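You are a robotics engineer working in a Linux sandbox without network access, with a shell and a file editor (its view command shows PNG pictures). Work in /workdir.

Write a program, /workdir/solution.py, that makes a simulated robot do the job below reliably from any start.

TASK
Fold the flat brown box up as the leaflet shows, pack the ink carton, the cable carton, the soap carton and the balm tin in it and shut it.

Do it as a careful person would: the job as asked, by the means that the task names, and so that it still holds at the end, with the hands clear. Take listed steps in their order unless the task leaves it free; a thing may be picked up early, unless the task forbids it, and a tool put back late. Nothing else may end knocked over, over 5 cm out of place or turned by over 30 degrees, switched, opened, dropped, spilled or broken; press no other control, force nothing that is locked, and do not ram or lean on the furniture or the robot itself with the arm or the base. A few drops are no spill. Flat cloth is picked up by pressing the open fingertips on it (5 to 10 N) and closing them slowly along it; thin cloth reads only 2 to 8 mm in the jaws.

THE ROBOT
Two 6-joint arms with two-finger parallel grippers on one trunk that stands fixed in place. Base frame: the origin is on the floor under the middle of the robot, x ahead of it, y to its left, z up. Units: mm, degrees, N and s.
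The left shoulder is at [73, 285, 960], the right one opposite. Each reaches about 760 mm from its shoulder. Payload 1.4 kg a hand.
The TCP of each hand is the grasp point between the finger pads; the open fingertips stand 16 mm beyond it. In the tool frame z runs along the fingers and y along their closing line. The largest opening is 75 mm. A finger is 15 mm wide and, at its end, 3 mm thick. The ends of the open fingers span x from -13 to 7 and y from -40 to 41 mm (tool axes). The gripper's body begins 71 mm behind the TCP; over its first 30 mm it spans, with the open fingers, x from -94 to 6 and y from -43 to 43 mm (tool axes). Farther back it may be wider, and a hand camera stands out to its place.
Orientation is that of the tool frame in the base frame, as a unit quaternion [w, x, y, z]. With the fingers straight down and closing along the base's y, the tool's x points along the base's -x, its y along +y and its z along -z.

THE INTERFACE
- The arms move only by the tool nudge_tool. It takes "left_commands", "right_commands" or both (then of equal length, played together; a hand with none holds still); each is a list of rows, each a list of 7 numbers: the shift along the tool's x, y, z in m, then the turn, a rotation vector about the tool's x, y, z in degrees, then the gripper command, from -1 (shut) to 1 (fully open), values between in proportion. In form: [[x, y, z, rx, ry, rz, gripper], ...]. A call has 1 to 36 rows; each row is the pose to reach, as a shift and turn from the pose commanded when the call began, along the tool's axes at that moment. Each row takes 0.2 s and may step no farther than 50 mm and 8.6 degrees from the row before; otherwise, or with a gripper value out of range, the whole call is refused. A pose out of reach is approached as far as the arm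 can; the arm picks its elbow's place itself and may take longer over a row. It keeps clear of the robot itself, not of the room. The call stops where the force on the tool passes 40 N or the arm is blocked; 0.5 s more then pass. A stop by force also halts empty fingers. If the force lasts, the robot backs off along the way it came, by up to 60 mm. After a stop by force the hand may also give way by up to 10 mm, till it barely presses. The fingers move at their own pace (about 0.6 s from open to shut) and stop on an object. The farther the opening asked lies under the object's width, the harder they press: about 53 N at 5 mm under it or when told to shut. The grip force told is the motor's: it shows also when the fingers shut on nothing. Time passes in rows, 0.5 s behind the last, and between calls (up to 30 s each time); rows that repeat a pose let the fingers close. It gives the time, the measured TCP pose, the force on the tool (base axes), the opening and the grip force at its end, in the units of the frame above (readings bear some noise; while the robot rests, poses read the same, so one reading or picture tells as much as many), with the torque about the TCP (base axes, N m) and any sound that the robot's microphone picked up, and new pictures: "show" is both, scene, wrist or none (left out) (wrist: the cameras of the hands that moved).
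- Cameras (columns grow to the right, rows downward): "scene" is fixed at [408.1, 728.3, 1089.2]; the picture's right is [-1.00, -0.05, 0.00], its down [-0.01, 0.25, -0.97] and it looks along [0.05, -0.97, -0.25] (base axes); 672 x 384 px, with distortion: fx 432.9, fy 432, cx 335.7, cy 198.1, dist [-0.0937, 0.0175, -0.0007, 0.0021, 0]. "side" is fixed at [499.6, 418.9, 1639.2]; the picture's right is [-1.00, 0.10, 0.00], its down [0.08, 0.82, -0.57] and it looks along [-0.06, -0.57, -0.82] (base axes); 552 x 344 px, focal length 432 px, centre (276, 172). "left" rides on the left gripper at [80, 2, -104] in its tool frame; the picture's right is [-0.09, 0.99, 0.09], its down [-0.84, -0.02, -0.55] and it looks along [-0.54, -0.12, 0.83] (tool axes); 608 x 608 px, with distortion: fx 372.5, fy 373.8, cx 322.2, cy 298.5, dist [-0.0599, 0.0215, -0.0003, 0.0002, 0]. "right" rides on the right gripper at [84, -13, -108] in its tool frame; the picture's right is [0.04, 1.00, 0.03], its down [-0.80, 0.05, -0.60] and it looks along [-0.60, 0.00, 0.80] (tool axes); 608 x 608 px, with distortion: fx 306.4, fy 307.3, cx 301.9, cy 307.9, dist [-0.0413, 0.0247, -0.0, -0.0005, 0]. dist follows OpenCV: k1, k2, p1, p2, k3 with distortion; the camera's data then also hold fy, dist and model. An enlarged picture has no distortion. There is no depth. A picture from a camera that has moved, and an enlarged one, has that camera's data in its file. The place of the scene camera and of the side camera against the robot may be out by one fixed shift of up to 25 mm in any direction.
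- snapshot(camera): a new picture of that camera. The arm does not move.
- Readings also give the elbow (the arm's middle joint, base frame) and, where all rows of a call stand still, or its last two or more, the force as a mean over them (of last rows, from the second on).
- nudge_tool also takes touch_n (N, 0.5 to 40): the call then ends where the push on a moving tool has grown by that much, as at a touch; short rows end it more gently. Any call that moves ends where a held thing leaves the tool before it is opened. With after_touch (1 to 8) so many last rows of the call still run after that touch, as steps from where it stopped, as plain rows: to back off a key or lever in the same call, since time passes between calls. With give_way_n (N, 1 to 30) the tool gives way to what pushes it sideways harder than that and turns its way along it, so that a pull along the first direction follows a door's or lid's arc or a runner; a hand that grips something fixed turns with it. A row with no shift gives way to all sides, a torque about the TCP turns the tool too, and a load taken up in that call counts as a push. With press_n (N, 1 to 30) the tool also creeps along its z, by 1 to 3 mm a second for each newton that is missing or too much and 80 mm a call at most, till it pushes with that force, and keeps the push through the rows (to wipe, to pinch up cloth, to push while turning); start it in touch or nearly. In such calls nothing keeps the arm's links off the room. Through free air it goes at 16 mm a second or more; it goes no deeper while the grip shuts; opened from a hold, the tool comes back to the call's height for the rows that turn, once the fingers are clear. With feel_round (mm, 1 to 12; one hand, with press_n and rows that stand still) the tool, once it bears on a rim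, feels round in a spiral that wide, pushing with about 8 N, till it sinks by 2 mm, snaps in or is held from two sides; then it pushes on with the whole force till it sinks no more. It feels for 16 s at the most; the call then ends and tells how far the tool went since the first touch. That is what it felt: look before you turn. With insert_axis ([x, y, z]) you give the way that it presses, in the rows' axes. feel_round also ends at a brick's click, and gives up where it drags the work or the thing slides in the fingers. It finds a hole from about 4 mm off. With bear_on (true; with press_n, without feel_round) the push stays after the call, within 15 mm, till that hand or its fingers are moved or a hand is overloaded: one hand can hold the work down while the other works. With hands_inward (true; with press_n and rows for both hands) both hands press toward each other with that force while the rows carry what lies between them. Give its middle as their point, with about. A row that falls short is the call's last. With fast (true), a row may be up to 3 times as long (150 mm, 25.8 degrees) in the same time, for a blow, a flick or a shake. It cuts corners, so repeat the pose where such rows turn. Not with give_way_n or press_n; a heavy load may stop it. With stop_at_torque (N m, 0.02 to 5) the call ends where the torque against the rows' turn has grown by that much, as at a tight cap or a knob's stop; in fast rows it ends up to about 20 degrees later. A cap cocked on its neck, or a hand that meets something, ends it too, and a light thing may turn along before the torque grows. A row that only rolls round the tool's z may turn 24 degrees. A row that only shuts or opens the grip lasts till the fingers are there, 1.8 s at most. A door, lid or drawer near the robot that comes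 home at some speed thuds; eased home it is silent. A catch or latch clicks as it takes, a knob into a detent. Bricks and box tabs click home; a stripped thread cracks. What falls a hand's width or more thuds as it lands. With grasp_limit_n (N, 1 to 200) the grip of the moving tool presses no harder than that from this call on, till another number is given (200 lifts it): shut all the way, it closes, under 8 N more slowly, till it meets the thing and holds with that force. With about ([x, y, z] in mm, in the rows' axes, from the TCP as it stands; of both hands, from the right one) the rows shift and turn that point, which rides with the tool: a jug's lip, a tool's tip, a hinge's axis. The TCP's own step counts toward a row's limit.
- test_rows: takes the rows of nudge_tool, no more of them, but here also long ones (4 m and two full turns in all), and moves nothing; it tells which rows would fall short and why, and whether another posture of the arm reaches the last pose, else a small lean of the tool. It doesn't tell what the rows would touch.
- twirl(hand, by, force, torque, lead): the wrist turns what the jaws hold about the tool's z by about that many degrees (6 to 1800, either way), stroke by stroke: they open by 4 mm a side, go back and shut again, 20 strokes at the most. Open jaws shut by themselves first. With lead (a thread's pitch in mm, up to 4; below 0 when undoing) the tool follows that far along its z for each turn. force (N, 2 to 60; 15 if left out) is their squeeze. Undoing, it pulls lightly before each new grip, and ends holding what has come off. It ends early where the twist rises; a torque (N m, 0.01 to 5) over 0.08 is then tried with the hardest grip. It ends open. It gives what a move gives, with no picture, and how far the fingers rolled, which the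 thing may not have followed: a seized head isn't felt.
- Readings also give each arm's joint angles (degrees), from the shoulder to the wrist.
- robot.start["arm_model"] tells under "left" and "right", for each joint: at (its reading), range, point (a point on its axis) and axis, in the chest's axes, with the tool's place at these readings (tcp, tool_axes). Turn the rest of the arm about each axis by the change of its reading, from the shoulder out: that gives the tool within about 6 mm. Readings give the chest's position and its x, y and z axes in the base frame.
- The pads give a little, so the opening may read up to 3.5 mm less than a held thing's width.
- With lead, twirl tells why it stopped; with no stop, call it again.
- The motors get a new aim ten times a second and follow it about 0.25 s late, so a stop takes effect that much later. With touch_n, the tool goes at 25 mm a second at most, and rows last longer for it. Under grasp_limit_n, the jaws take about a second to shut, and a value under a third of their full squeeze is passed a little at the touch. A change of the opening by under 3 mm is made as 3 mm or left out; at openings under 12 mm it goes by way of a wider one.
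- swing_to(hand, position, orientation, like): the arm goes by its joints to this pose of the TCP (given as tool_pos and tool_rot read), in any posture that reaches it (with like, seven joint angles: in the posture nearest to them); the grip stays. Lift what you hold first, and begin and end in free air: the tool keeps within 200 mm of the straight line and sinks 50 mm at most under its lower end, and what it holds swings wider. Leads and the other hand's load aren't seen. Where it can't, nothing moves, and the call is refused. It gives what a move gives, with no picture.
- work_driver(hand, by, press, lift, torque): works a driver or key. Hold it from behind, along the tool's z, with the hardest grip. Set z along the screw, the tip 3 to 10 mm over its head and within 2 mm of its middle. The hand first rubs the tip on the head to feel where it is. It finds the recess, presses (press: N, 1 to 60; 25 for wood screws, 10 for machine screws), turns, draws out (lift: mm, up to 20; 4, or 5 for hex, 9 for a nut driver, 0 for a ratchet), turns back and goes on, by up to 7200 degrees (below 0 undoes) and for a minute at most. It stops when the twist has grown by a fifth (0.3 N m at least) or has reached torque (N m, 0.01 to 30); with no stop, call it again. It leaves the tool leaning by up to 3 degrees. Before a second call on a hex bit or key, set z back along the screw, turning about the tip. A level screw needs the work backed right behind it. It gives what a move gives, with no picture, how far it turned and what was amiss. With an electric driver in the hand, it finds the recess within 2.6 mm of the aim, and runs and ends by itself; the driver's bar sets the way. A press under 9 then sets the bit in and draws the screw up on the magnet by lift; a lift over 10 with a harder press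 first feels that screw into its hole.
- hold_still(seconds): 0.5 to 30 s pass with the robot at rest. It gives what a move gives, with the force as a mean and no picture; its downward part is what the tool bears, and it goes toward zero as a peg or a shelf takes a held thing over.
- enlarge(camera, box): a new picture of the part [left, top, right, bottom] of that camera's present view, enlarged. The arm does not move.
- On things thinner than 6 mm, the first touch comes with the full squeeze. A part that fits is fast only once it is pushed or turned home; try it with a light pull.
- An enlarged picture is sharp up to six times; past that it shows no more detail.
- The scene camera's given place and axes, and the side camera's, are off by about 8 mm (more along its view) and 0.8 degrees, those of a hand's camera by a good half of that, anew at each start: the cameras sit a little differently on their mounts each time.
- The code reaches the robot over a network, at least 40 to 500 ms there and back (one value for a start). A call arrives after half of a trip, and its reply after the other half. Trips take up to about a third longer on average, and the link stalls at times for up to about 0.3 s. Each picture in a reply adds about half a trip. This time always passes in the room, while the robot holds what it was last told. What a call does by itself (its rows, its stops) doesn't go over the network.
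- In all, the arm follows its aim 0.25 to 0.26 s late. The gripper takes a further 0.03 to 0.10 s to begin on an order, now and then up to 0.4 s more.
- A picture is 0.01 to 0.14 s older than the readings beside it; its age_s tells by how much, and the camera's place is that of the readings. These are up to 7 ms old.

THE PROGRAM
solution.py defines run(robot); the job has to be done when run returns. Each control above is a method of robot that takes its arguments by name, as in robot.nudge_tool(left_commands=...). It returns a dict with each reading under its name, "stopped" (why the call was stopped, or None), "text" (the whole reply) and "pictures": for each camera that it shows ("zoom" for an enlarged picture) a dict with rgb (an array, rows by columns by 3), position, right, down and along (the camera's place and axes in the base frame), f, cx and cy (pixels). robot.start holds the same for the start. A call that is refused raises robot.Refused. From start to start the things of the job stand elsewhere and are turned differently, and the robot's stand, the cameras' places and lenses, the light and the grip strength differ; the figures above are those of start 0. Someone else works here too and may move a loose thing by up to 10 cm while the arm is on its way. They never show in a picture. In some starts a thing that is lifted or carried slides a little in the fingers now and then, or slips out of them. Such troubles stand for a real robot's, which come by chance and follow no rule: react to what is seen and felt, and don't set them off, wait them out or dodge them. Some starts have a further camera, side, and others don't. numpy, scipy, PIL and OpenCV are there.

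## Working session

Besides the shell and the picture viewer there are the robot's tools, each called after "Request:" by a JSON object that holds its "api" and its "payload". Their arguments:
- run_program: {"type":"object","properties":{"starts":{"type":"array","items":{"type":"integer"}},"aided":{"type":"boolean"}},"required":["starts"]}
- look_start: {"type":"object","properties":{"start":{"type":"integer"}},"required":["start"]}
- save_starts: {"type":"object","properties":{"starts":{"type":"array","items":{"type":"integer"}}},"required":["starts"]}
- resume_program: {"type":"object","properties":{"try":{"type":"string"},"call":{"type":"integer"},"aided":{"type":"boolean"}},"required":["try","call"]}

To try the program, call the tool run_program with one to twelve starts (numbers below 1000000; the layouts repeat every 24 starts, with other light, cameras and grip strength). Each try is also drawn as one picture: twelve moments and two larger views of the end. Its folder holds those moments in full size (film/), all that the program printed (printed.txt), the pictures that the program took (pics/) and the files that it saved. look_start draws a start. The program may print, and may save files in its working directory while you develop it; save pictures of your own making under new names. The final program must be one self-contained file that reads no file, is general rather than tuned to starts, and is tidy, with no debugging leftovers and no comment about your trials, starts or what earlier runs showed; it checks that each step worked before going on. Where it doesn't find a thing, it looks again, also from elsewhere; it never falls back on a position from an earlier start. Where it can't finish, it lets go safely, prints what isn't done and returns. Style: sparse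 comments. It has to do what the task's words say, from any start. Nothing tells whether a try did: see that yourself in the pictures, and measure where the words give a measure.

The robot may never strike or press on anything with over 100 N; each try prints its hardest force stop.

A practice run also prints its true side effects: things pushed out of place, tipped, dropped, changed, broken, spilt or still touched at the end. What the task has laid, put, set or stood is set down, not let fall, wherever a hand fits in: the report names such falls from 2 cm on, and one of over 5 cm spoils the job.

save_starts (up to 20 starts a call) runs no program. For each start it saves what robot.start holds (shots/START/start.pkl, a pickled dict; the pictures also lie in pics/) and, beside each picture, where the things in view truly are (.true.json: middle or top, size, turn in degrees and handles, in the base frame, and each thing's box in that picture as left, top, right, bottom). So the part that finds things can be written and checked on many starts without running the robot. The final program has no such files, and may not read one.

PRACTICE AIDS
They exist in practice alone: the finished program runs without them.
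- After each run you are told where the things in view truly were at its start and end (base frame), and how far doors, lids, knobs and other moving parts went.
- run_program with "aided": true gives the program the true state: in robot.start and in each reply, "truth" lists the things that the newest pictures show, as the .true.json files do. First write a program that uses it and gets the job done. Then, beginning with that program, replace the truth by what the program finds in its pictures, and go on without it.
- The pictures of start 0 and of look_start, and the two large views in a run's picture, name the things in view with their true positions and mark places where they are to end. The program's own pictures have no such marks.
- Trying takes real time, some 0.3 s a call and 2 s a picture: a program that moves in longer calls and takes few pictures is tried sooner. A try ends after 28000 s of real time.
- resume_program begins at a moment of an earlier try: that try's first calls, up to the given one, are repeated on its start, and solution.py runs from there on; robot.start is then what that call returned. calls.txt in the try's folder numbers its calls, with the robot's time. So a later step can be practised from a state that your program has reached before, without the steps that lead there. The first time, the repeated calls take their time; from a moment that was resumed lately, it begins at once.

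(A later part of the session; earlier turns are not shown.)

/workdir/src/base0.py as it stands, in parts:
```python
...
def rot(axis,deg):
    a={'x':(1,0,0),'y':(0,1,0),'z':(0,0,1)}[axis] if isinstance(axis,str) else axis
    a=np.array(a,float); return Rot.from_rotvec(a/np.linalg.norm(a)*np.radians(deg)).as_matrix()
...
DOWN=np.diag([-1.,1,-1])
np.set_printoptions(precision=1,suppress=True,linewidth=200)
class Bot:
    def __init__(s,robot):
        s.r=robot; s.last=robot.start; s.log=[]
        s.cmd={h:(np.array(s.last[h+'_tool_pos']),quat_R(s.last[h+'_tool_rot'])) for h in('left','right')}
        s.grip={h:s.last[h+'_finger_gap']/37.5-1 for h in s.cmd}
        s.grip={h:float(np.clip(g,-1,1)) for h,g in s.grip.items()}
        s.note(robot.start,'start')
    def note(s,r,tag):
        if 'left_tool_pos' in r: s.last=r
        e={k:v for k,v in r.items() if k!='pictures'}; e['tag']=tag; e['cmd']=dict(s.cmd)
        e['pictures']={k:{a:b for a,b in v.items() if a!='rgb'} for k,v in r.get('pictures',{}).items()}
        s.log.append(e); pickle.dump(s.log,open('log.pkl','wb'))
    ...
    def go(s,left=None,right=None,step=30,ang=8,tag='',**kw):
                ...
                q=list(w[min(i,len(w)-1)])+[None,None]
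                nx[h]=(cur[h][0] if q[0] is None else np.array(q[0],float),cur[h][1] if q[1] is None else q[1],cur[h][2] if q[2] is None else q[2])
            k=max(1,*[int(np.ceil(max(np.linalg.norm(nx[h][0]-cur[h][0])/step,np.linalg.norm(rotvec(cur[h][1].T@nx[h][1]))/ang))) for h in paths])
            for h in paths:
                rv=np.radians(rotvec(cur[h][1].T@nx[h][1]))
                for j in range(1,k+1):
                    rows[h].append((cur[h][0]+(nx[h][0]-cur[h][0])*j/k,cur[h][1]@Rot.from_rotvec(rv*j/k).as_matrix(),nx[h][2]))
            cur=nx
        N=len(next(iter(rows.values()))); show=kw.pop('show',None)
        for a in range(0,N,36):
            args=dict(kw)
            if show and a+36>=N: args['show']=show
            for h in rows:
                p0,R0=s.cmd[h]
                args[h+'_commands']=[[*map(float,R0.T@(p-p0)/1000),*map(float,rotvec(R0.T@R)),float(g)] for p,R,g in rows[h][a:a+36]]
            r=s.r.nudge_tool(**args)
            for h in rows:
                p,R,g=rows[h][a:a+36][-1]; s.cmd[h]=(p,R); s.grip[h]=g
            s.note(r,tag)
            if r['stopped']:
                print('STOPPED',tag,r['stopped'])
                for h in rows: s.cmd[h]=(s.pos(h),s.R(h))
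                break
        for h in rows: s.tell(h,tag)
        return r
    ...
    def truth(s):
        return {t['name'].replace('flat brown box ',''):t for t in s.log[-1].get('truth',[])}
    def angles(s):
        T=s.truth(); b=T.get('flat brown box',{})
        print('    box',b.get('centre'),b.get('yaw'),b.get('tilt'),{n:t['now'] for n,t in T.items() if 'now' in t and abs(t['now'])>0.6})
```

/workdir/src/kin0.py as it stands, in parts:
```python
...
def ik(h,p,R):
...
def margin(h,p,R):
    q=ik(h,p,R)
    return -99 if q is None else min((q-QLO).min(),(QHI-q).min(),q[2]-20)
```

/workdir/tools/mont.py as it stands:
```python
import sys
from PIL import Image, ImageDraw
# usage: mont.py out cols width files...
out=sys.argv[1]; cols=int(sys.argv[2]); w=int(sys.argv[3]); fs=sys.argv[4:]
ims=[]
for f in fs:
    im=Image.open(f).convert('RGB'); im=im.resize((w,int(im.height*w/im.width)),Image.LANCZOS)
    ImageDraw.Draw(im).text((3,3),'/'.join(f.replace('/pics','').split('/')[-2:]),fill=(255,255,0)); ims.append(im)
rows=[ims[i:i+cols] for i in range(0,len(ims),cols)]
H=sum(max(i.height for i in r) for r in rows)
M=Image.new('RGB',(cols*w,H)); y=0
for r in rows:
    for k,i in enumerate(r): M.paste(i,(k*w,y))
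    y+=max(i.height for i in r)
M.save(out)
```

View /tmp/m.png

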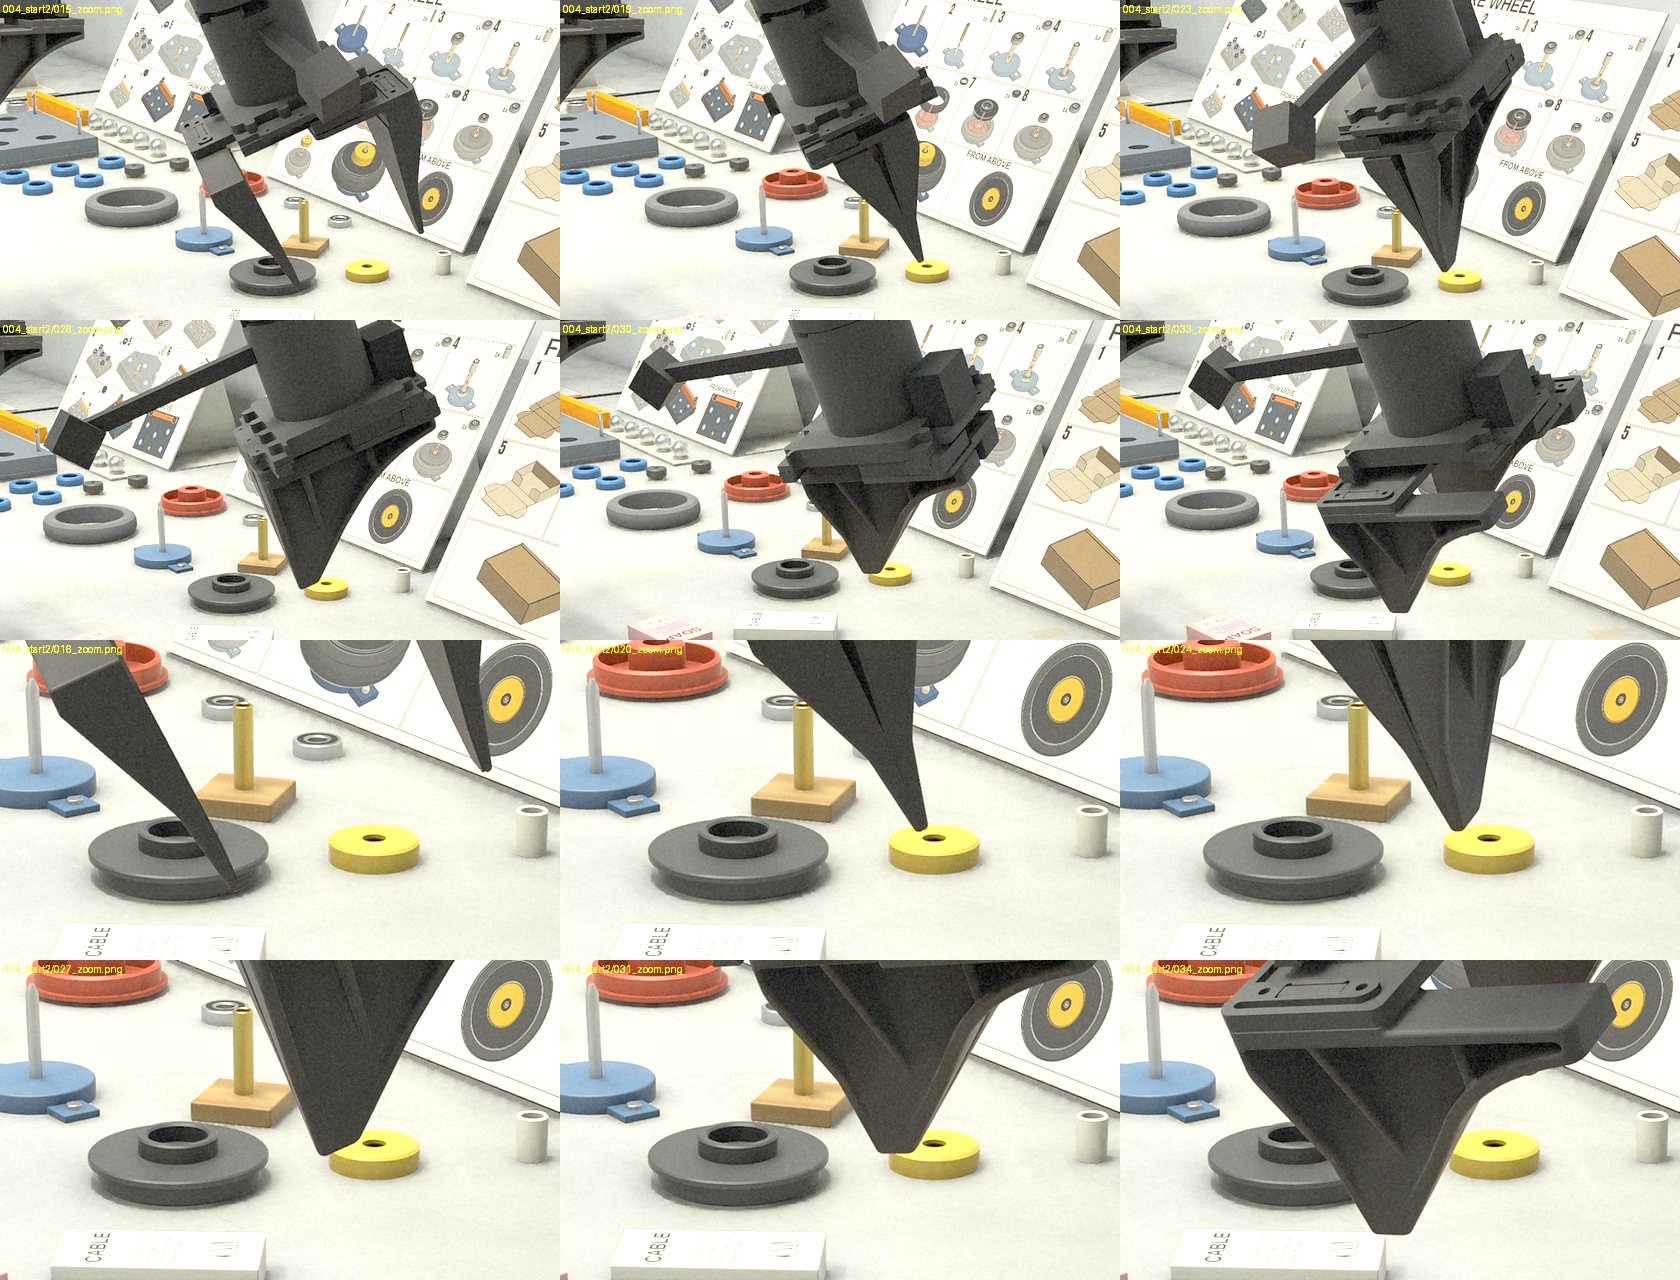

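View /tmp/m2.png

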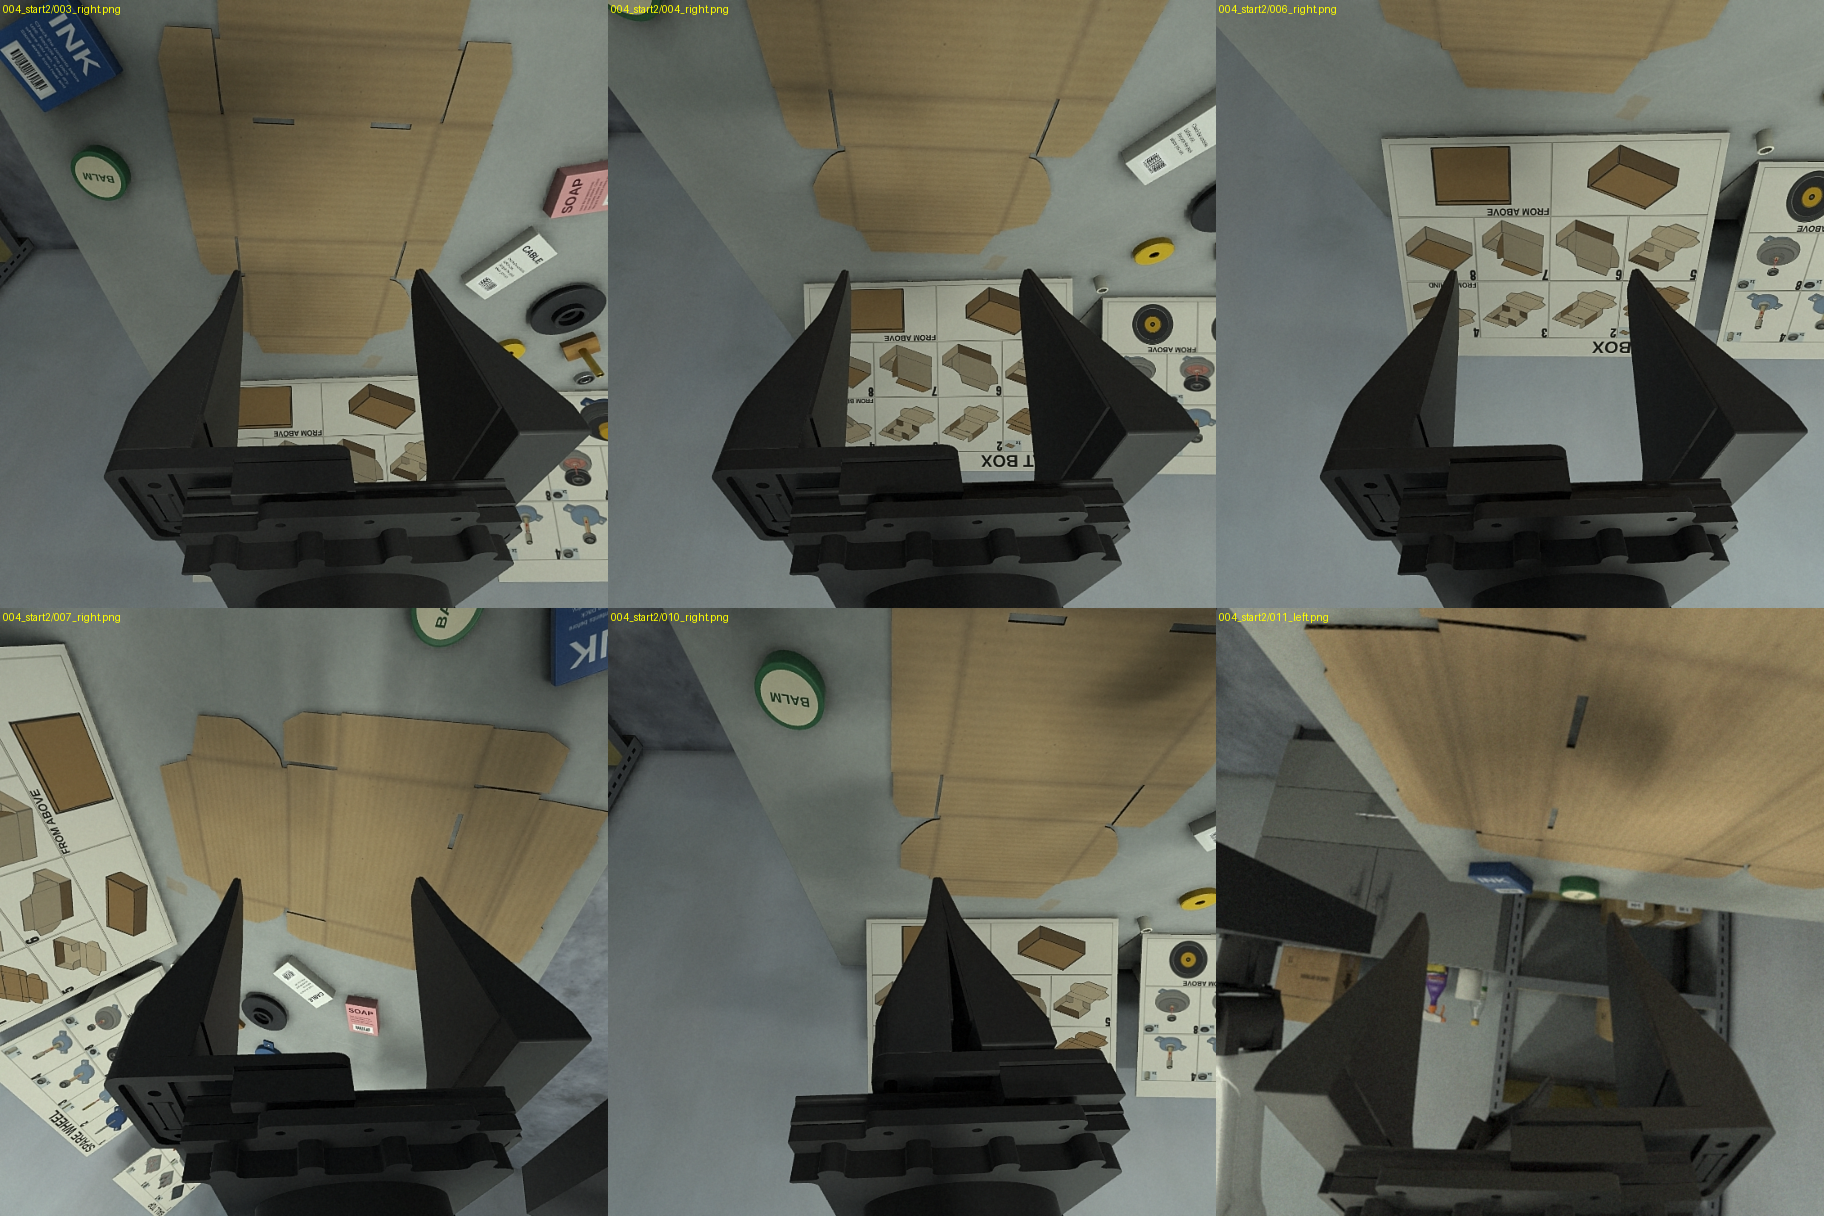

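```bash
cd /workdir; python3 - <<'E'
s=open('src/base0.py').read()
s=s.replace("class Bot:","import builtins\ndef print(*a): builtins.print(*a,file=open('out.txt','a'))\nclass Bot:")
s=s.replace("        N=len(next","        for h in rows:\n            for p,R,g in rows[h]:\n                assert margin(h,p,R)>1,(h,tag,p,ik(h,p,R))\n        N=len(next")
s=s.replace("            s.note(r,tag)\n","            s.note(r,tag)\n            for l in r['text'].split('\\n'):\n                if not l.startswith(('t:','left_','right_','chest','left joints','right joints')): print('   >',l)\n")
open('src/base0.py','w').write(s)
E
cat > src/e2.py <<'E'
def run(robot):
    b=Bot(robot)
    b.go(left=[([350,330,960],DOWN)],right=[([380,-80,990],rot('y',-8)@DOWN)],show='wrist')
    b.go(right=[([300,-50,960],rot('y',-5)@DOWN)],show='wrist')
    b.go(right=[([270,-50,900],rot('y',20)@DOWN)],show='wrist')
    b.go(right=[([470,-50,880],DOWN)],show='wrist')
    b.go(right=[([560,-50,860],rot('y',-15)@DOWN)],show='wrist')
    b.go(right=[([474,-215,820],DOWN,-1)],left=[([474,0,820],rot('z',-60)@DOWN,-1)],show='both')
    for z in (775,770,765,762,759,756,753,750):
        b.go(left=[([474,0,z],)]*3,tag='down')
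    for z in (775,770,765,762,760,758):
        b.go(right=[([474,-215,z],)]*3,tag='down')
    b.go(right=[(None,)],show='both')
    for y in (-205,-200,-196,-192):
        b.go(right=[([474,y,758],)]*3,tag='in'); b.angles()
    for a in (10,20,30,45,60,75,90):
        b.go(right=[([474,-144.5-47.5*np.cos(np.radians(a))-5*np.sin(np.radians(a)),758+min(30,45*np.sin(np.radians(a)))],)]*3,tag='arc',show='both' if a in(20,60,90) else None); b.angles()
    b.go(right=[([474,-200,790],)],step=8); b.angles()
    b.note(robot.hold_still(seconds=5),'h'); b.angles()
    for y in (-135,-120,-110):
        b.go(right=[([474,y,790],)],step=8,show='scene'); b.angles()
        b.go(right=[([474,-200,790],)],step=8); b.angles()
    b.note(robot.hold_still(seconds=20),'h'); b.angles()
E
cat src/base0.py src/kin0.py src/e2.py > solution.py
```

```text
(no output)
```

Request:
{"api": "run_program", "payload": {"starts": [2], "aided": true}}

```text
start 2: the program crashed; ended at 6 s after 3 calls; force stops 0; side effects: none; picture: runs/005_start2/film.png
truly, at the start (base frame, mm): flat brown box middle [474.0, -48.0, 746.0], turned -90.0 degrees; ink carton middle [371.0, -267.0, 753.0], turned 23.0 degrees; flat brown box inside top [476.0, -48.0, 747.0], turned -90.0 degrees; cable carton middle [565.0, 179.0, 753.0], turned 54.0 degrees; soap carton middle [465.0, 219.0, 753.0], turned -168.0 degrees; balm tin middle [464.0, -268.0, 753.0], turned -96.0 degrees; flat brown box left front ear middle [382.0, 74.0, 746.0], turned to -0.0 degrees (shut 90.0, open 0.0); flat brown box inner wall middle [326.0, -47.0, 746.0], turned to -0.0 degrees (shut 90.0, open 0.0); flat brown box wall top middle [354.0, -47.0, 746.0], turned to -0.0 degrees (shut 90.0,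 open 0.0); flat brown box front wall middle [382.0, -47.0, 746.0], turned to -0.0 degrees (shut 90.0, open 0.0); flat brown box left side middle [475.0, 74.0, 746.0], turned to 0.0 degrees (shut 90.0, open 0.0); flat brown box right front ear middle [381.0, -169.0, 746.0], turned to -0.0 degrees (shut 90.0, open 0.0); flat brown box right side middle [473.0, -170.0, 746.0], turned to 0.0 degrees (shut 90.0, open 0.0); flat brown box left back ear middle [566.0, 73.0, 746.0], turned to 0.0 degrees (shut 90.0, open 0.0); flat brown box back wall middle [566.0, -49.0, 746.0], turned to -0.0 degrees (shut 90.0, open 0.0); flat brown box right back ear middle [564.0, -170.0, 746.0], turned to 0.0 degrees (shut 90.0, open 0.0)
truly, at the end (base frame, mm): flat brown box middle [474.0, -48.0, 746.0], turned -90.0 degrees; ink carton middle [371.0, -267.0, 753.0], turned 23.0 degrees; flat brown box inside top [476.0, -48.0, 747.0], turned -90.0 degrees; cable carton middle [565.0, 179.0, 753.0], turned 54.0 degrees; soap carton middle [465.0, 219.0, 753.0], turned -168.0 degrees; balm tin middle [464.0, -268.0, 753.0], turned -96.0 degrees; flat brown box inner wall middle [326.0, -47.0, 746.0], turned to -0.0 degrees (shut 90.0, open 0.0); flat brown box wall top middle [354.0, -47.0, 746.0], turned to -0.0 degrees (shut 90.0, open 0.0); flat brown box front wall middle [382.0, -47.0, 746.0], turned to -0.0 degrees (shut 90.0, open 0.0); flat brown box right front ear middle [381.0, -169.0, 746.0], turned to -0.0 degrees (shut 90.0, open 0.0); flat brown box left front ear middle [382.0, 74.0, 746.0], turned to -0.0 degrees (shut 90.0, open 0.0); flat brown box right side middle [473.0, -170.0, 746.0], turned to 0.0 degrees (shut 90.0, open 0.0); flat brown box left side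 middle [475.0, 74.0, 746.0], turned to 0.0 degrees (shut 90.0, open 0.0); flat brown box back wall middle [566.0, -49.0, 746.0], turned to -0.0 degrees (shut 90.0, open 0.0); flat brown box right back ear middle [564.0, -170.0, 746.0], turned to 0.0 degrees (shut 90.0, open 0.0); flat brown box left back ear middle [566.0, 73.0, 746.0], turned to 0.0 degrees (shut 90.0, open 0.0)
truly, parts that move: flat brown box left front ear turns from 90 (shut) to 0 (open) degrees: -0 at the start, -0 to -0 on the way, -0 at the end; flat brown box inner wall turns from 90 (shut) to 0 (open) degrees: -0 at the start, -0 to -0 on the way, -0 at the end; flat brown box wall top turns from 90 (shut) to 0 (open) degrees: -0 at the start, -0 to -0 on the way, -0 at the end; flat brown box front wall turns from 90 (shut) to 0 (open) degrees: -0 at the start, -0 to -0 on the way, -0 at the end; flat brown box left side turns from 90 (shut) to 0 (open) degrees: 0 at the start, 0 to 0 on the way, 0 at the end; flat brown box right front ear turns from 90 (shut) to 0 (open) degrees: -0 at the start, -0 to -0 on the way, -0 at the end; flat brown box right side turns from 90 (shut) to 0 (open) degrees: 0 at the start, 0 to 0 on the way, 0 at the end; flat brown box left back ear turns from 90 (shut) to 0 (open) degrees: 0 at the start, 0 to 0 on the way, 0 at the end
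Traceback (most recent call last):
  File "solution.py", line 106, in run
    b.go(right=[([470,-50,880],DOWN)],show='wrist')
    ~~~~^^^^^^^^^^^^^^^^^^^^^^^^^^^^^^^^^^^^^^^^^^^
  File "solution.py", line 48, in go
    assert margin(h,p,R)>1,(h,tag,p,ik(h,p,R))
           ^^^^^^^^^^^^^^^
AssertionError: ('right', '', array([441.4, -50. , 882.9]), array([30. , 62.7, 32. , 87.8, 88.6, 29.9]))
```

```bash
cd /workdir; d=$(ls -d runs/*|tail -1); ls $d $d/pics | grep -v json | tr '\n' ' '; cat $d/out.txt
```

```text
runs/005_start2: calls.txt film film.png log.pkl out.txt pics printed.txt solution.py  runs/005_start2/pics: 000_left.png 000_right.png 000_scene.png 000_side.png 001_left.png 001_right.png 002_right.png 003_right.png 1 t=2.5  l p [349.7 330.6 959.6] d [-0.3  0.6 -0.4] dR [ 0.3 -0.3  1.3] F [-6.0, -1.1, -3.1] gap 75.0 0.0 
1 t=2.5  r p [379.4 -79.1 990.3] d [-0.6  0.9  0.3] dR [0.5 0.1 0.6] F [-6.0, -6.0, -3.1] gap 75.0 0.0 
2 t=4.3  r p [298.2 -54.9 959.3] d [-1.8 -4.9 -0.7] dR [-1.   0.4  0.9] F [5.7, 4.4, 1.4] gap 75.0 0.0 
3 t=6.0  r p [273.7 -50.5 898.6] d [ 3.7 -0.5 -1.4] dR [-0.5 -1.4 -0.4] F [-6.1, -3.7, -1.4] gap 75.0 0.0 
```

```bash
cd /workdir; cat >> src/kin0.py <<'E'
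def aim(z,y):
    z=np.array(z,float); z/=np.linalg.norm(z); y=np.array(y,float); y=y-z*(y@z); y/=np.linalg.norm(y); return np.c_[np.cross(y,z),y,z]
TIP=np.array([0,0,16.])
class Frame:
    def __init__(s,t): s.R=rot('z',t['yaw']); s.p=np.array([*t['centre'][:2],t['foot_top_z'][0]],float)
    def __call__(s,p,R,g=None,tip=TIP):
        R=s.R@R; return (s.p+s.R@np.array(p,float)-R@tip,R,g)
D0=rot('z',90)@DOWN
E
cat > src/e2.py <<'E'
def run(robot):
    b=Bot(robot); F=Frame(b.truth()['flat brown box'])
    b.go(left=[([350,330,960],DOWN)],right=[([380,0,980],rot('y',-20)@DOWN)],show='wrist')
    b.go(right=[([280,0,940],rot('y',-5)@DOWN)],show='wrist')
    b.go(right=[([330,0,880],DOWN)],show='wrist')
    b.go(right=[([500,0,860],rot('y',-30)@DOWN)],show='wrist')
    P=rot('x',30)@D0
    b.go(right=[F([165,0,70],P,-1)],left=[F([-50,0,70],P,-1)],show='both')
    for z in (20,12,8,5,2,-1,-4,-7):
        b.go(left=[F([-50,0,z],P)]*3,tag='down')
    for z in (20,12,8,4,1,-2):
        b.go(right=[F([165,0,z],P)]*3,tag='down')
    b.go(right=[(None,)],show='both')
    for x in (155,150,146,142):
        b.go(right=[F([x,0,-2],P)]*3,tag='in'); b.angles()
    for a in (10,20,30,45,60,75,90):
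        b.go(right=[F([96.5+46*np.cos(np.radians(a))+5*np.sin(np.radians(a)),0,-2+min(30,45*np.sin(np.radians(a)))],P)]*3,tag='arc',show='both' if a in(20,60,90) else None); b.angles()
    b.go(right=[F([150,0,30],P)],step=8); b.angles()
    b.note(robot.hold_still(seconds=5),'h'); b.angles()
    for x in (90,75,60):
        b.go(right=[F([x,0,25],P)],step=8,show='scene'); b.angles()
        b.go(right=[F([150,0,25],P)],step=8); b.angles()
    b.note(robot.hold_still(seconds=20),'h'); b.angles()
E
sed -i 's/\[165,0/[160,0/g' src/e2.py
cat src/base0.py src/kin0.py src/e2.py > solution.py
```

```text
(no output)
```

Request:
{"api": "run_program", "payload": {"starts": [19], "aided": true}}

```text
start 19: the program ran to its end; ended at 91 s after 40 calls; force stops 0; side effects: flat box is still touched; picture: runs/006_start19/film.png
truly, at the start (base frame, mm): flat brown box middle [431.0, 29.0, 742.0], turned -87.0 degrees; ink carton middle [458.0, 304.0, 750.0], turned -101.0 degrees; flat brown box inside top [433.0, 30.0, 744.0], turned -87.0 degrees; cable carton middle [485.0, -168.0, 749.0], turned -94.0 degrees; soap carton middle [331.0, 285.0, 750.0], turned -9.0 degrees; balm tin middle [356.0, -170.0, 750.0], turned -111.0 degrees; flat brown box right front ear middle [345.0, -96.0, 742.0], turned to -0.0 degrees (shut 90.0, open 0.0); flat brown box left front ear middle [333.0, 146.0, 742.0], turned to -0.0 degrees (shut 90.0, open 0.0); flat brown box inner wall middle [283.0, 22.0, 742.0], turned to -0.0 degrees (shut 90.0, open 0.0); flat brown box wall top middle [311.0, 24.0, 742.0], turned to -0.0 degrees (shut 90.0, open 0.0); flat brown box front wall middle [339.0, 25.0, 742.0], turned to -0.0 degrees (shut 90.0,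 open 0.0); flat brown box left side middle [425.0, 151.0, 742.0], turned to 0.0 degrees (shut 90.0, open 0.0); flat brown box right side middle [437.0, -92.0, 742.0], turned to 0.0 degrees (shut 90.0, open 0.0); flat brown box left back ear middle [516.0, 155.0, 742.0], turned to 0.0 degrees (shut 90.0, open 0.0); flat brown box right back ear middle [528.0, -87.0, 742.0], turned to 0.0 degrees (shut 90.0, open 0.0); flat brown box back wall middle [523.0, 34.0, 742.0], turned to -0.0 degrees (shut 90.0, open 0.0)
truly, at the end (base frame, mm): flat brown box middle [434.0, 29.0, 742.0], turned -87.0 degrees; ink carton middle [458.0, 304.0, 750.0], turned -101.0 degrees; flat brown box inside top [436.0, 29.0, 744.0], turned -87.0 degrees; cable carton middle [485.0, -168.0, 749.0], turned -94.0 degrees; soap carton middle [331.0, 285.0, 750.0], turned -9.0 degrees; balm tin middle [356.0, -170.0, 750.0], turned -111.0 degrees; flat brown box right side middle [440.0, -93.0, 742.0], turned to 0.0 degrees (shut 90.0, open 0.0); flat brown box left side middle [429.0, 150.0, 742.0], turned to 0.0 degrees (shut 90.0, open 0.0); flat brown box front wall middle [343.0, 24.0, 742.0], turned to 0.0 degrees (shut 90.0, open 0.0); flat brown box right front ear middle [348.0, -97.0, 743.0], turned to -0.0 degrees (shut 90.0, open 0.0); flat brown box left front ear middle [336.0, 146.0, 743.0], turned to 0.0 degrees (shut 90.0, open 0.0); flat brown box back wall middle [526.0, 33.0, 742.0], turned to 0.0 degrees (shut 90.0, open 0.0); flat brown box wall top middle [314.0, 23.0, 743.0], turned to -0.0 degrees (shut 90.0, open 0.0); flat brown box right back ear middle [531.0, -88.0, 742.0], turned to 0.0 degrees (shut 90.0, open 0.0); flat brown box left back ear middle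 [520.0, 154.0, 742.0], turned to 0.0 degrees (shut 90.0, open 0.0); flat brown box inner wall middle [287.0, 22.0, 743.0], turned to -0.0 degrees (shut 90.0, open 0.0)
truly, parts that move: flat brown box right front ear turns from 90 (shut) to 0 (open) degrees: -0 at the start, -0 to -0 on the way, -0 at the end; flat brown box left front ear turns from 90 (shut) to 0 (open) degrees: -0 at the start, -0 to -0 on the way, 0 at the end; flat brown box inner wall turns from 90 (shut) to 0 (open) degrees: -0 at the start, -0 to -0 on the way, -0 at the end; flat brown box wall top turns from 90 (shut) to 0 (open) degrees: -0 at the start, -0 to -0 on the way, -0 at the end; flat brown box front wall turns from 90 (shut) to 0 (open) degrees: -0 at the start, -0 to -0 on the way, 0 at the end; flat brown box left side turns from 90 (shut) to 0 (open) degrees: 0 at the start, 0 to 0 on the way, 0 at the end; flat brown box right side turns from 90 (shut) to 0 (open) degrees: 0 at the start, 0 to 0 on the way, 0 at the end; flat brown box left back ear turns from 90 (shut) to 0 (open) degrees: 0 at the start, 0 to 0 on the way, 0 at the end
```

```bash
cd /workdir; d=$(ls -d runs/*|tail -1); ls $d $d/pics | grep -v json | tr '\n' ' '; cat $d/out.txt
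```

```text
runs/006_start19: calls.txt film film.png log.pkl out.txt pics printed.txt solution.py  runs/006_start19/pics: 000_left.png 000_right.png 000_scene.png 000_side.png 001_left.png 001_right.png 002_right.png 003_right.png 004_right.png 006_left.png 006_right.png 006_scene.png 024_right.png 024_scene.png 031_right.png 031_scene.png 034_right.png 034_scene.png 036_right.png 036_scene.png 040_scene.png 042_scene.png 044_scene.png 1 t=1.7  l p [351.3 330.5 959.6] d [ 1.3  0.5 -0.4] dR [ 0.7 -0.7  0.8] F [-5.9, -0.4, -2.1] gap 75.0 0.0 
1 t=1.7  r p [377.3   0.7 980.3] d [-2.7  0.7  0.3] dR [ 0.9  0.8 -0.4] F [-4.8, -5.3, -2.4] gap 75.0 0.2 
2 t=3.4  r p [282.1  -1.6 939.7] d [ 2.1 -1.6 -0.3] dR [-1.1 -0.4  0.6] F [4.5, 6.1, 0.9] gap 75.0 0.2 
3 t=4.8  r p [330.4  -3.1 883.5] d [ 0.4 -3.1  3.5] dR [-0.8 -0.6 -0.7] F [-6.2, -5.3, -0.4] gap 75.0 0.0 
4 t=7.0  r p [498.5   0.8 861.3] d [-1.5  0.8  1.3] dR [ 0.4  0.9 -0.1] F [0.2, 0.8, 2.1] gap 75.0 0.0 
5 t=9.9  l p [413.2  79.1 822.5] d [-7.2  0.6 -2.4] dR [ 0.2  1.6 -1.4] F [-4.4, 3.8, 1.1] gap 0.0 34.1 
5 t=9.9  r p [ 428.9 -133.8  822.6] d [-2.5 -2.6 -2.3] dR [-0.7  0.9 -1. ] F [5.6, 3.2, -1.9] gap 0.0 38.6 
6 t=11.7 down l p [419.2  76.1 774.1] d [-1.2 -2.4 -0.8] dR [ 0.2  0.3 -0.7] F [-0.3, 1.0, 2.7] gap 0.0 33.9 
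7 t=13.0 down l p [418.5  77.1 765.8] d [-1.9 -1.4 -1.1] dR [ 0.2  0.5 -0.6] F [-1.7, 1.5, 2.9] gap 0.0 33.9 
8 t=14.4 down l p [418.   77.2 762.9] d [-2.4 -1.3  0. ] dR [ 0.1  0.5 -0.6] F [0.9, 0.1, 4.2] gap 0.0 34.2 
9 t=15.7 down l p [418.9  77.5 759.8] d [-1.5 -1.  -0.1] dR [ 0.1  0.5 -0.6] F [-1.6, 0.7, 3.4] gap 0.0 33.8 
10 t=17.0 down l p [418.7  77.4 758.2] d [-1.7 -1.1  1.3] dR [ 0.1  0.5 -0.6] F [0.0, 0.1, 3.3] gap 0.0 34.2 
11 t=18.3 down l p [418.2  77.8 754.2] d [-2.2 -0.7  0.3] dR [ 0.3  0.6 -0.5] F [-3.4, 2.5, 5.1] gap 0.0 34.3 
12 t=19.7 down l p [417.7  78.1 753.4] d [-2.7 -0.4  2.5] dR [ 0.4  0.6 -0.5] F [-6.9, 5.2, 11.1] gap 0.0 34.1 
13 t=21.0 down l p [417.9  78.3 752.1] d [-2.5 -0.2  4.2] dR [ 0.6  0.5 -0.6] F [-8.7, 3.7, 18.4] gap 0.0 33.4 
14 t=22.5 down r p [ 430.9 -133.5  775.4] d [-0.5 -2.3  0.5] dR [-0.2  0.1 -0.7] F [1.1, 0.7, 3.6] gap 0.0 38.3 
15 t=23.9 down r p [ 430.4 -133.3  766.9] d [-1.  -2.1  0. ] dR [-0.2  0.2 -0.6] F [-1.5, -0.8, 3.3] gap 0.0 38.6 
16 t=25.3 down r p [ 430.7 -132.7  763.1] d [-0.7 -1.5  0.2] dR [-0.2  0.1 -0.6] F [0.5, -0.2, 2.9] gap 0.0 38.7 
17 t=26.6 down r p [ 430.7 -133.5  761.5] d [-0.7 -2.3  2.6] dR [-0.2  0.1 -0.6] F [-3.7, -0.2, 10.9] gap 0.0 38.3 
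18 t=27.9 down r p [ 430.6 -133.8  760.8] d [-0.8 -2.6  4.9] dR [-0.3  0.2 -0.6] F [-4.3, -0.5, 19.4] gap 0.0 38.2 
19 t=29.2 down r p [ 430.4 -133.6  760. ] d [-1.  -2.4  7.1] dR [-0.5  0.2 -0.3] F [-11.1, -3.5, 26.5] gap 0.0 39.2 
20 t=30.1  r p [ 430.4 -133.6  760. ] d [-1.  -2.4  7.1] dR [-0.5  0.2 -0.3] F [-11.2, -3.3, 27.1] gap 0.0 38.5 
21 t=31.7 in r p [ 430.1 -132.1  759.9] d [-1.  -5.9  7. ] dR [-1.5  0.1 -0.2] F [-10.2, -5.3, 25.4] gap 0.0 38.7 
    box [432.0, 29.0, 742.0] -87.0 0 {}
22 t=33.0 in r p [ 429.7 -130.5  759.8] d [-1.2 -9.3  6.9] dR [-2.6  0.1 -0. ] F [-11.5, -5.3, 26.2] gap 0.0 38.5 
    box [432.0, 29.0, 742.0] -87.0 0 {}
23 t=34.5 in r p [ 429.3 -129.   759.7] d [ -1.4 -11.8   6.8] dR [-3.4 -0.   0. ] F [-10.3, -5.6, 23.5] gap 0.0 38.7 
    box [432.0, 29.0, 742.0] -87.0 0 {}
24 t=35.8 in r p [ 429.3 -128.5  759.7] d [ -1.1 -15.3   6.8] dR [-4.5  0.1  0.1] F [-7.2, -4.8, 23.5] gap 0.0 38.3 
    box [432.0, 29.0, 742.0] -87.0 0 {}
25 t=37.1 arc r p [ 430.1 -128.1  761.8] d [ -0.4 -14.2   1.1] dR [-4.2 -0.2 -0.2] F [0.2, -0.5, 5.4] gap 0.0 38.5 
    box [432.0, 29.0, 742.0] -87.0 0 {}
26 t=38.5 arc r p [ 428.3 -116.2  766.4] d [-2.1 -3.5 -1.8] dR [-0.9  0.3  0.2] F [1.1, -0.3, -2.7] gap 0.0 38.7 
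    box [432.0, 29.0, 742.0] -87.0 0 {}
27 t=40.0 arc r p [ 431.3 -111.8  774.7] d [ 1.  -1.7 -0.7] dR [-0.4 -0.3  0.2] F [-0.2, -0.9, -3.9] gap 0.0 38.7 
    box [433.0, 29.0, 742.0] -87.0 0 {}
28 t=41.3 arc r p [ 431.3 -104.6  782.3] d [ 1.4 -0.8 -0.6] dR [-0.1 -0.2  0.2] F [-0.4, -0.9, -4.1] gap 0.0 39.0 
    box [433.0, 29.0, 742.0] -87.0 0 {}
29 t=42.6 arc r p [430.9 -94.2 785.4] d [1.4 0.9 2.5] dR [ 0.5 -0.3  0.5] F [-5.5, -3.9, 1.6] gap 0.0 38.5 
    box [433.0, 29.0, 742.0] -87.0 0 {}
30 t=44.2 arc r p [429.1 -82.7 784.8] d [0.2 1.8 1.9] dR [ 0.6 -0.3  0.6] F [-5.1, -3.9, 1.9] gap 0.0 38.3 
    box [433.0, 29.0, 742.0] -87.0 0 {}
31 t=45.6 arc r p [428.9 -71.1 784.9] d [0.6 1.7 2. ] dR [ 0.6 -0.3  0.6] F [-2.1, -2.1, 1.7] gap 0.0 38.2 
    box [433.0, 29.0, 742.0] -87.0 0 {}
32 t=48.0  r p [ 428.3 -123.5  782.7] d [-2.6 -2.3 -2.2] dR [-0.5  0.7 -0.9] F [4.6, 3.1, -2.7] gap 0.0 38.4 
    box [433.0, 29.0, 742.0] -87.0 0 {}
    box [433.0, 29.0, 742.0] -87.0 0 {}
34 t=56.0  r p [429.  -57.8 782.9] d [1.3 3.5 3. ] dR [ 0.8 -0.4  0.8] F [-4.8, -4.9, 2.4] gap 0.0 38.3 
    box [433.0, 29.0, 742.0] -87.0 0 {}
35 t=58.4  r p [ 428.7 -123.9  778.4] d [-2.2 -2.7 -1.5] dR [-0.5  0.6 -0.9] F [5.6, 3.7, -3.0] gap 0.0 38.5 
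    box [433.0, 29.0, 742.0] -87.0 0 {}
   > right hand out of reach, approached as far as the arm can: row 10 (row 10: the arm would meet the other arm; short by 10.0 mm and 0.0 degrees)
36 t=61.1  r p [427.7 -54.4 781.5] d [ 0.8 -8.1  1.6] dR [ 0.7 -0.1  0.6] F [-5.6, -5.2, 2.4] gap 0.0 38.5 
    box [433.0, 29.0, 742.0] -87.0 0 {}
37 t=63.9  r p [ 429.1 -133.6  776.5] d [ -1.8 -12.4  -3.4] dR [-0.5  0.7 -0.9] F [5.1, 3.1, -3.5] gap 0.0 38.6 
    box [434.0, 29.0, 742.0] -87.0 0 {}
   > right hand out of reach, approached as far as the arm can: row 11 (row 11: the arm would meet the other arm; short by 8.0 mm and 0.0 degrees)
38 t=66.9  r p [427.5 -54.6 780.8] d [  1.3 -23.3   0.9] dR [ 0.7 -0.1  0.6] F [-5.7, -4.1, 2.7] gap 0.0 38.0 
    box [434.0, 29.0, 742.0] -87.0 0 {}
39 t=70.2  r p [ 428.8 -148.2  777.4] d [ -2.1 -27.   -2.5] dR [-0.3  0.7 -0.9] F [4.8, 3.8, -2.9] gap 0.0 38.4 
    box [434.0, 29.0, 742.0] -87.0 0 {}
    box [434.0, 29.0, 742.0] -87.0 0 {}
```

```bash
cd /workdir; d=runs/006_start19/pics; python3 tools/mont.py /tmp/m2.png 3 608 $d/00{1,2,3,4}_right.png $d/024_right.png $d/031_scene.png
```

```text
(no output)
```

View /tmp/m2.png

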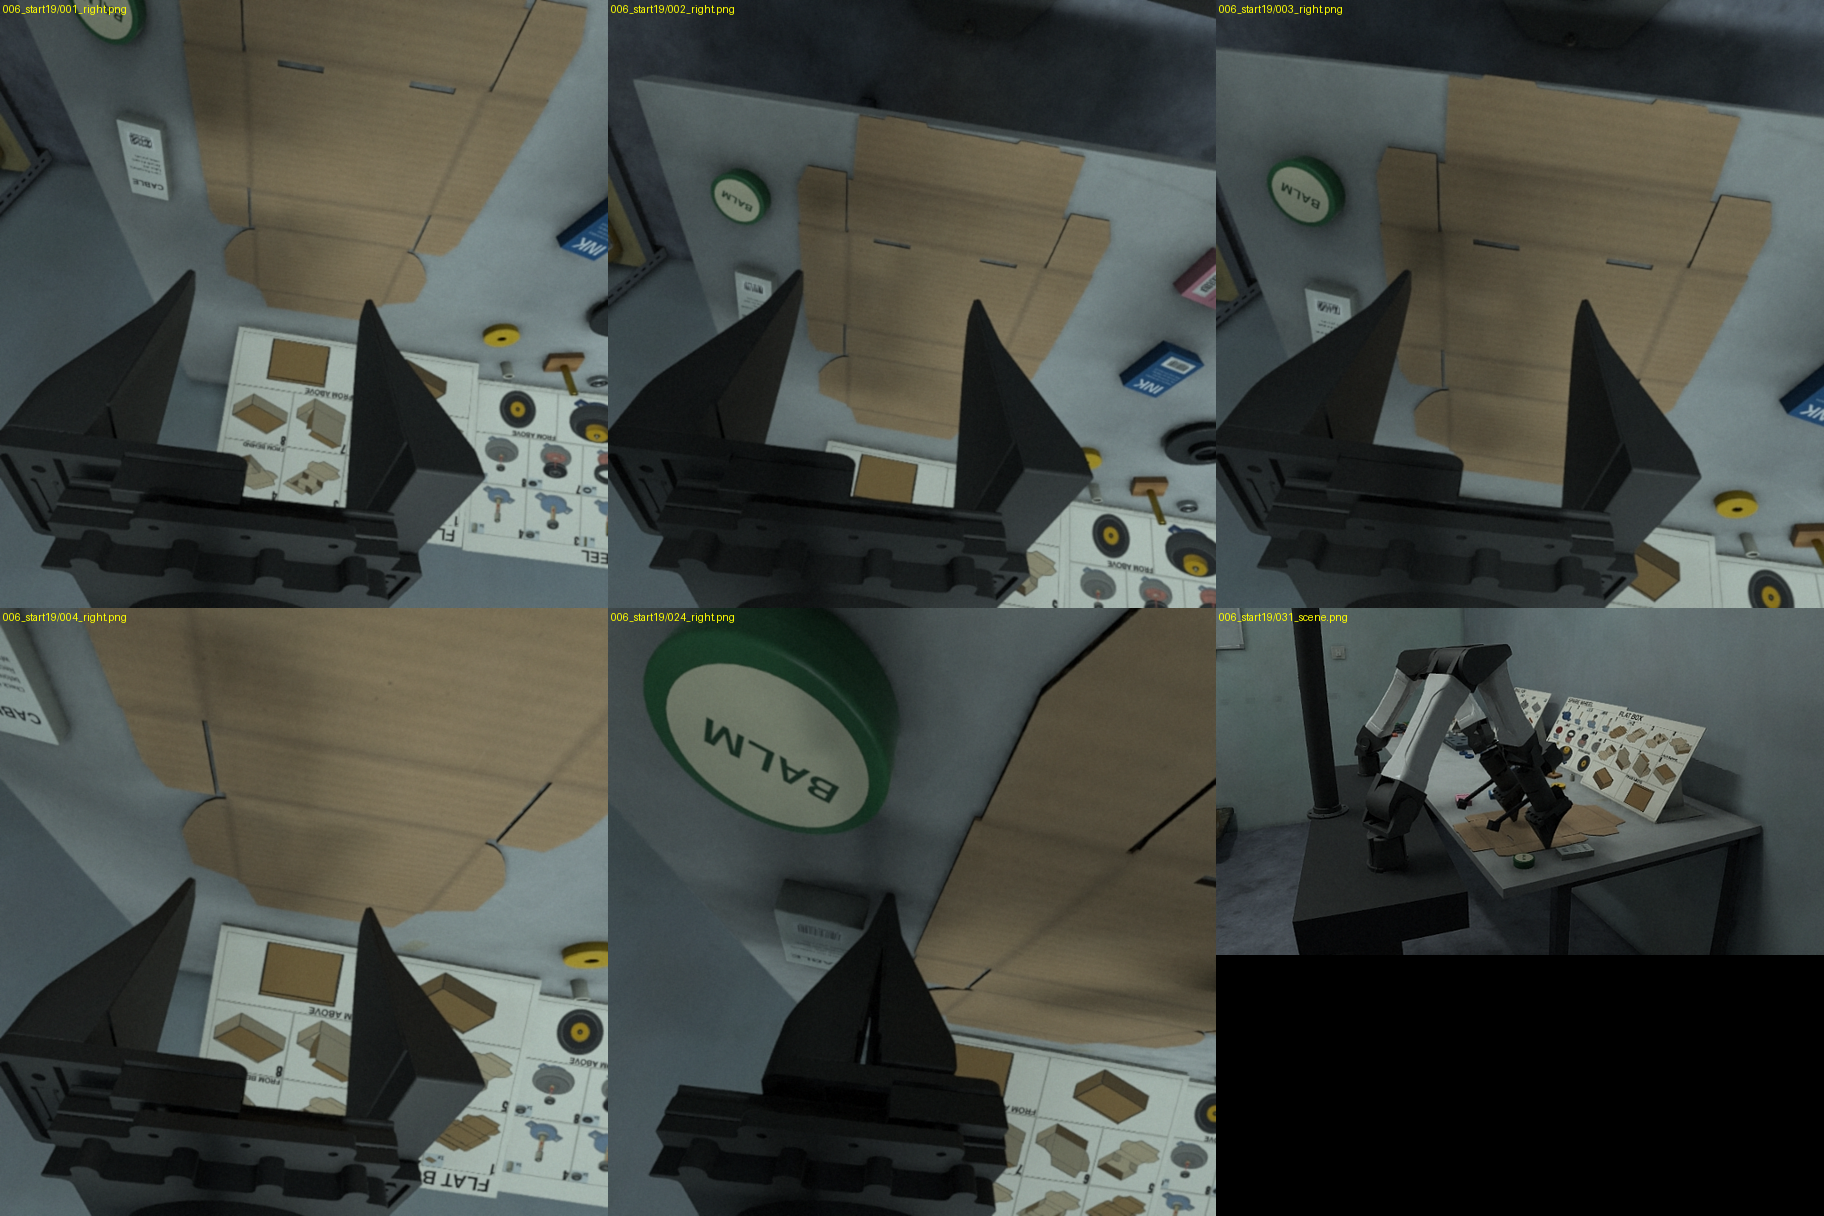

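```bash
cd /workdir; cat > tools/vis.py <<'E'
import numpy as np, cv2, json, pickle, glob
from scipy.spatial.transform import Rotation as Rot
def load(f):
    c=json.load(open(f.replace('.png','.json'))); c['rgb']=cv2.imread(f)[:,:,::-1].copy(); return c
def proj(c,P):
    R=np.array([c['right'],c['down'],c['along']]); q=(P-np.array(c['position']))@R.T
    z=np.maximum(q[...,2],1e-3); x=q[...,0]/z; y=q[...,1]/z; r2=x*x+y*y
    k1,k2,p1,p2,k3=c.get('dist',[0]*5); s=1+k1*r2+k2*r2*r2
    xd=x*s+2*p1*x*y+p2*(r2+2*x*x); yd=y*s+p1*(r2+2*y*y)+2*p2*x*y
    return np.stack([c['cx']+c['f']*xd,c['cy']+c.get('fy',c['f'])*yd],-1)
def rect(c,p,yaw,z,s=2,X=(-170,170),Y=(-200,300)):
    x,y=np.meshgrid(np.arange(X[0],X[1],1/s),np.arange(Y[1],Y[0],-1/s)); a=np.radians(yaw)
    P=np.stack([p[0]+x*np.cos(a)-y*np.sin(a),p[1]+x*np.sin(a)+y*np.cos(a),z+0*x],-1)
    return cv2.remap(c['rgb'],proj(c,P).astype('f4'),None,cv2.INTER_CUBIC)
E
cat > /tmp/a.py <<'E'
import sys; sys.path.insert(0,'tools')
from vis import *
o=[rect(load(f'runs/006_start19/pics/{n}.png'),(431,29),-87,744,1.2) for n in('001_right','003_right','004_right','000_side')]
cv2.imwrite('/tmp/m.png',np.hstack(o)[:,:,::-1])
E
python3 /tmp/a.py
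```

```text
(no output)
```

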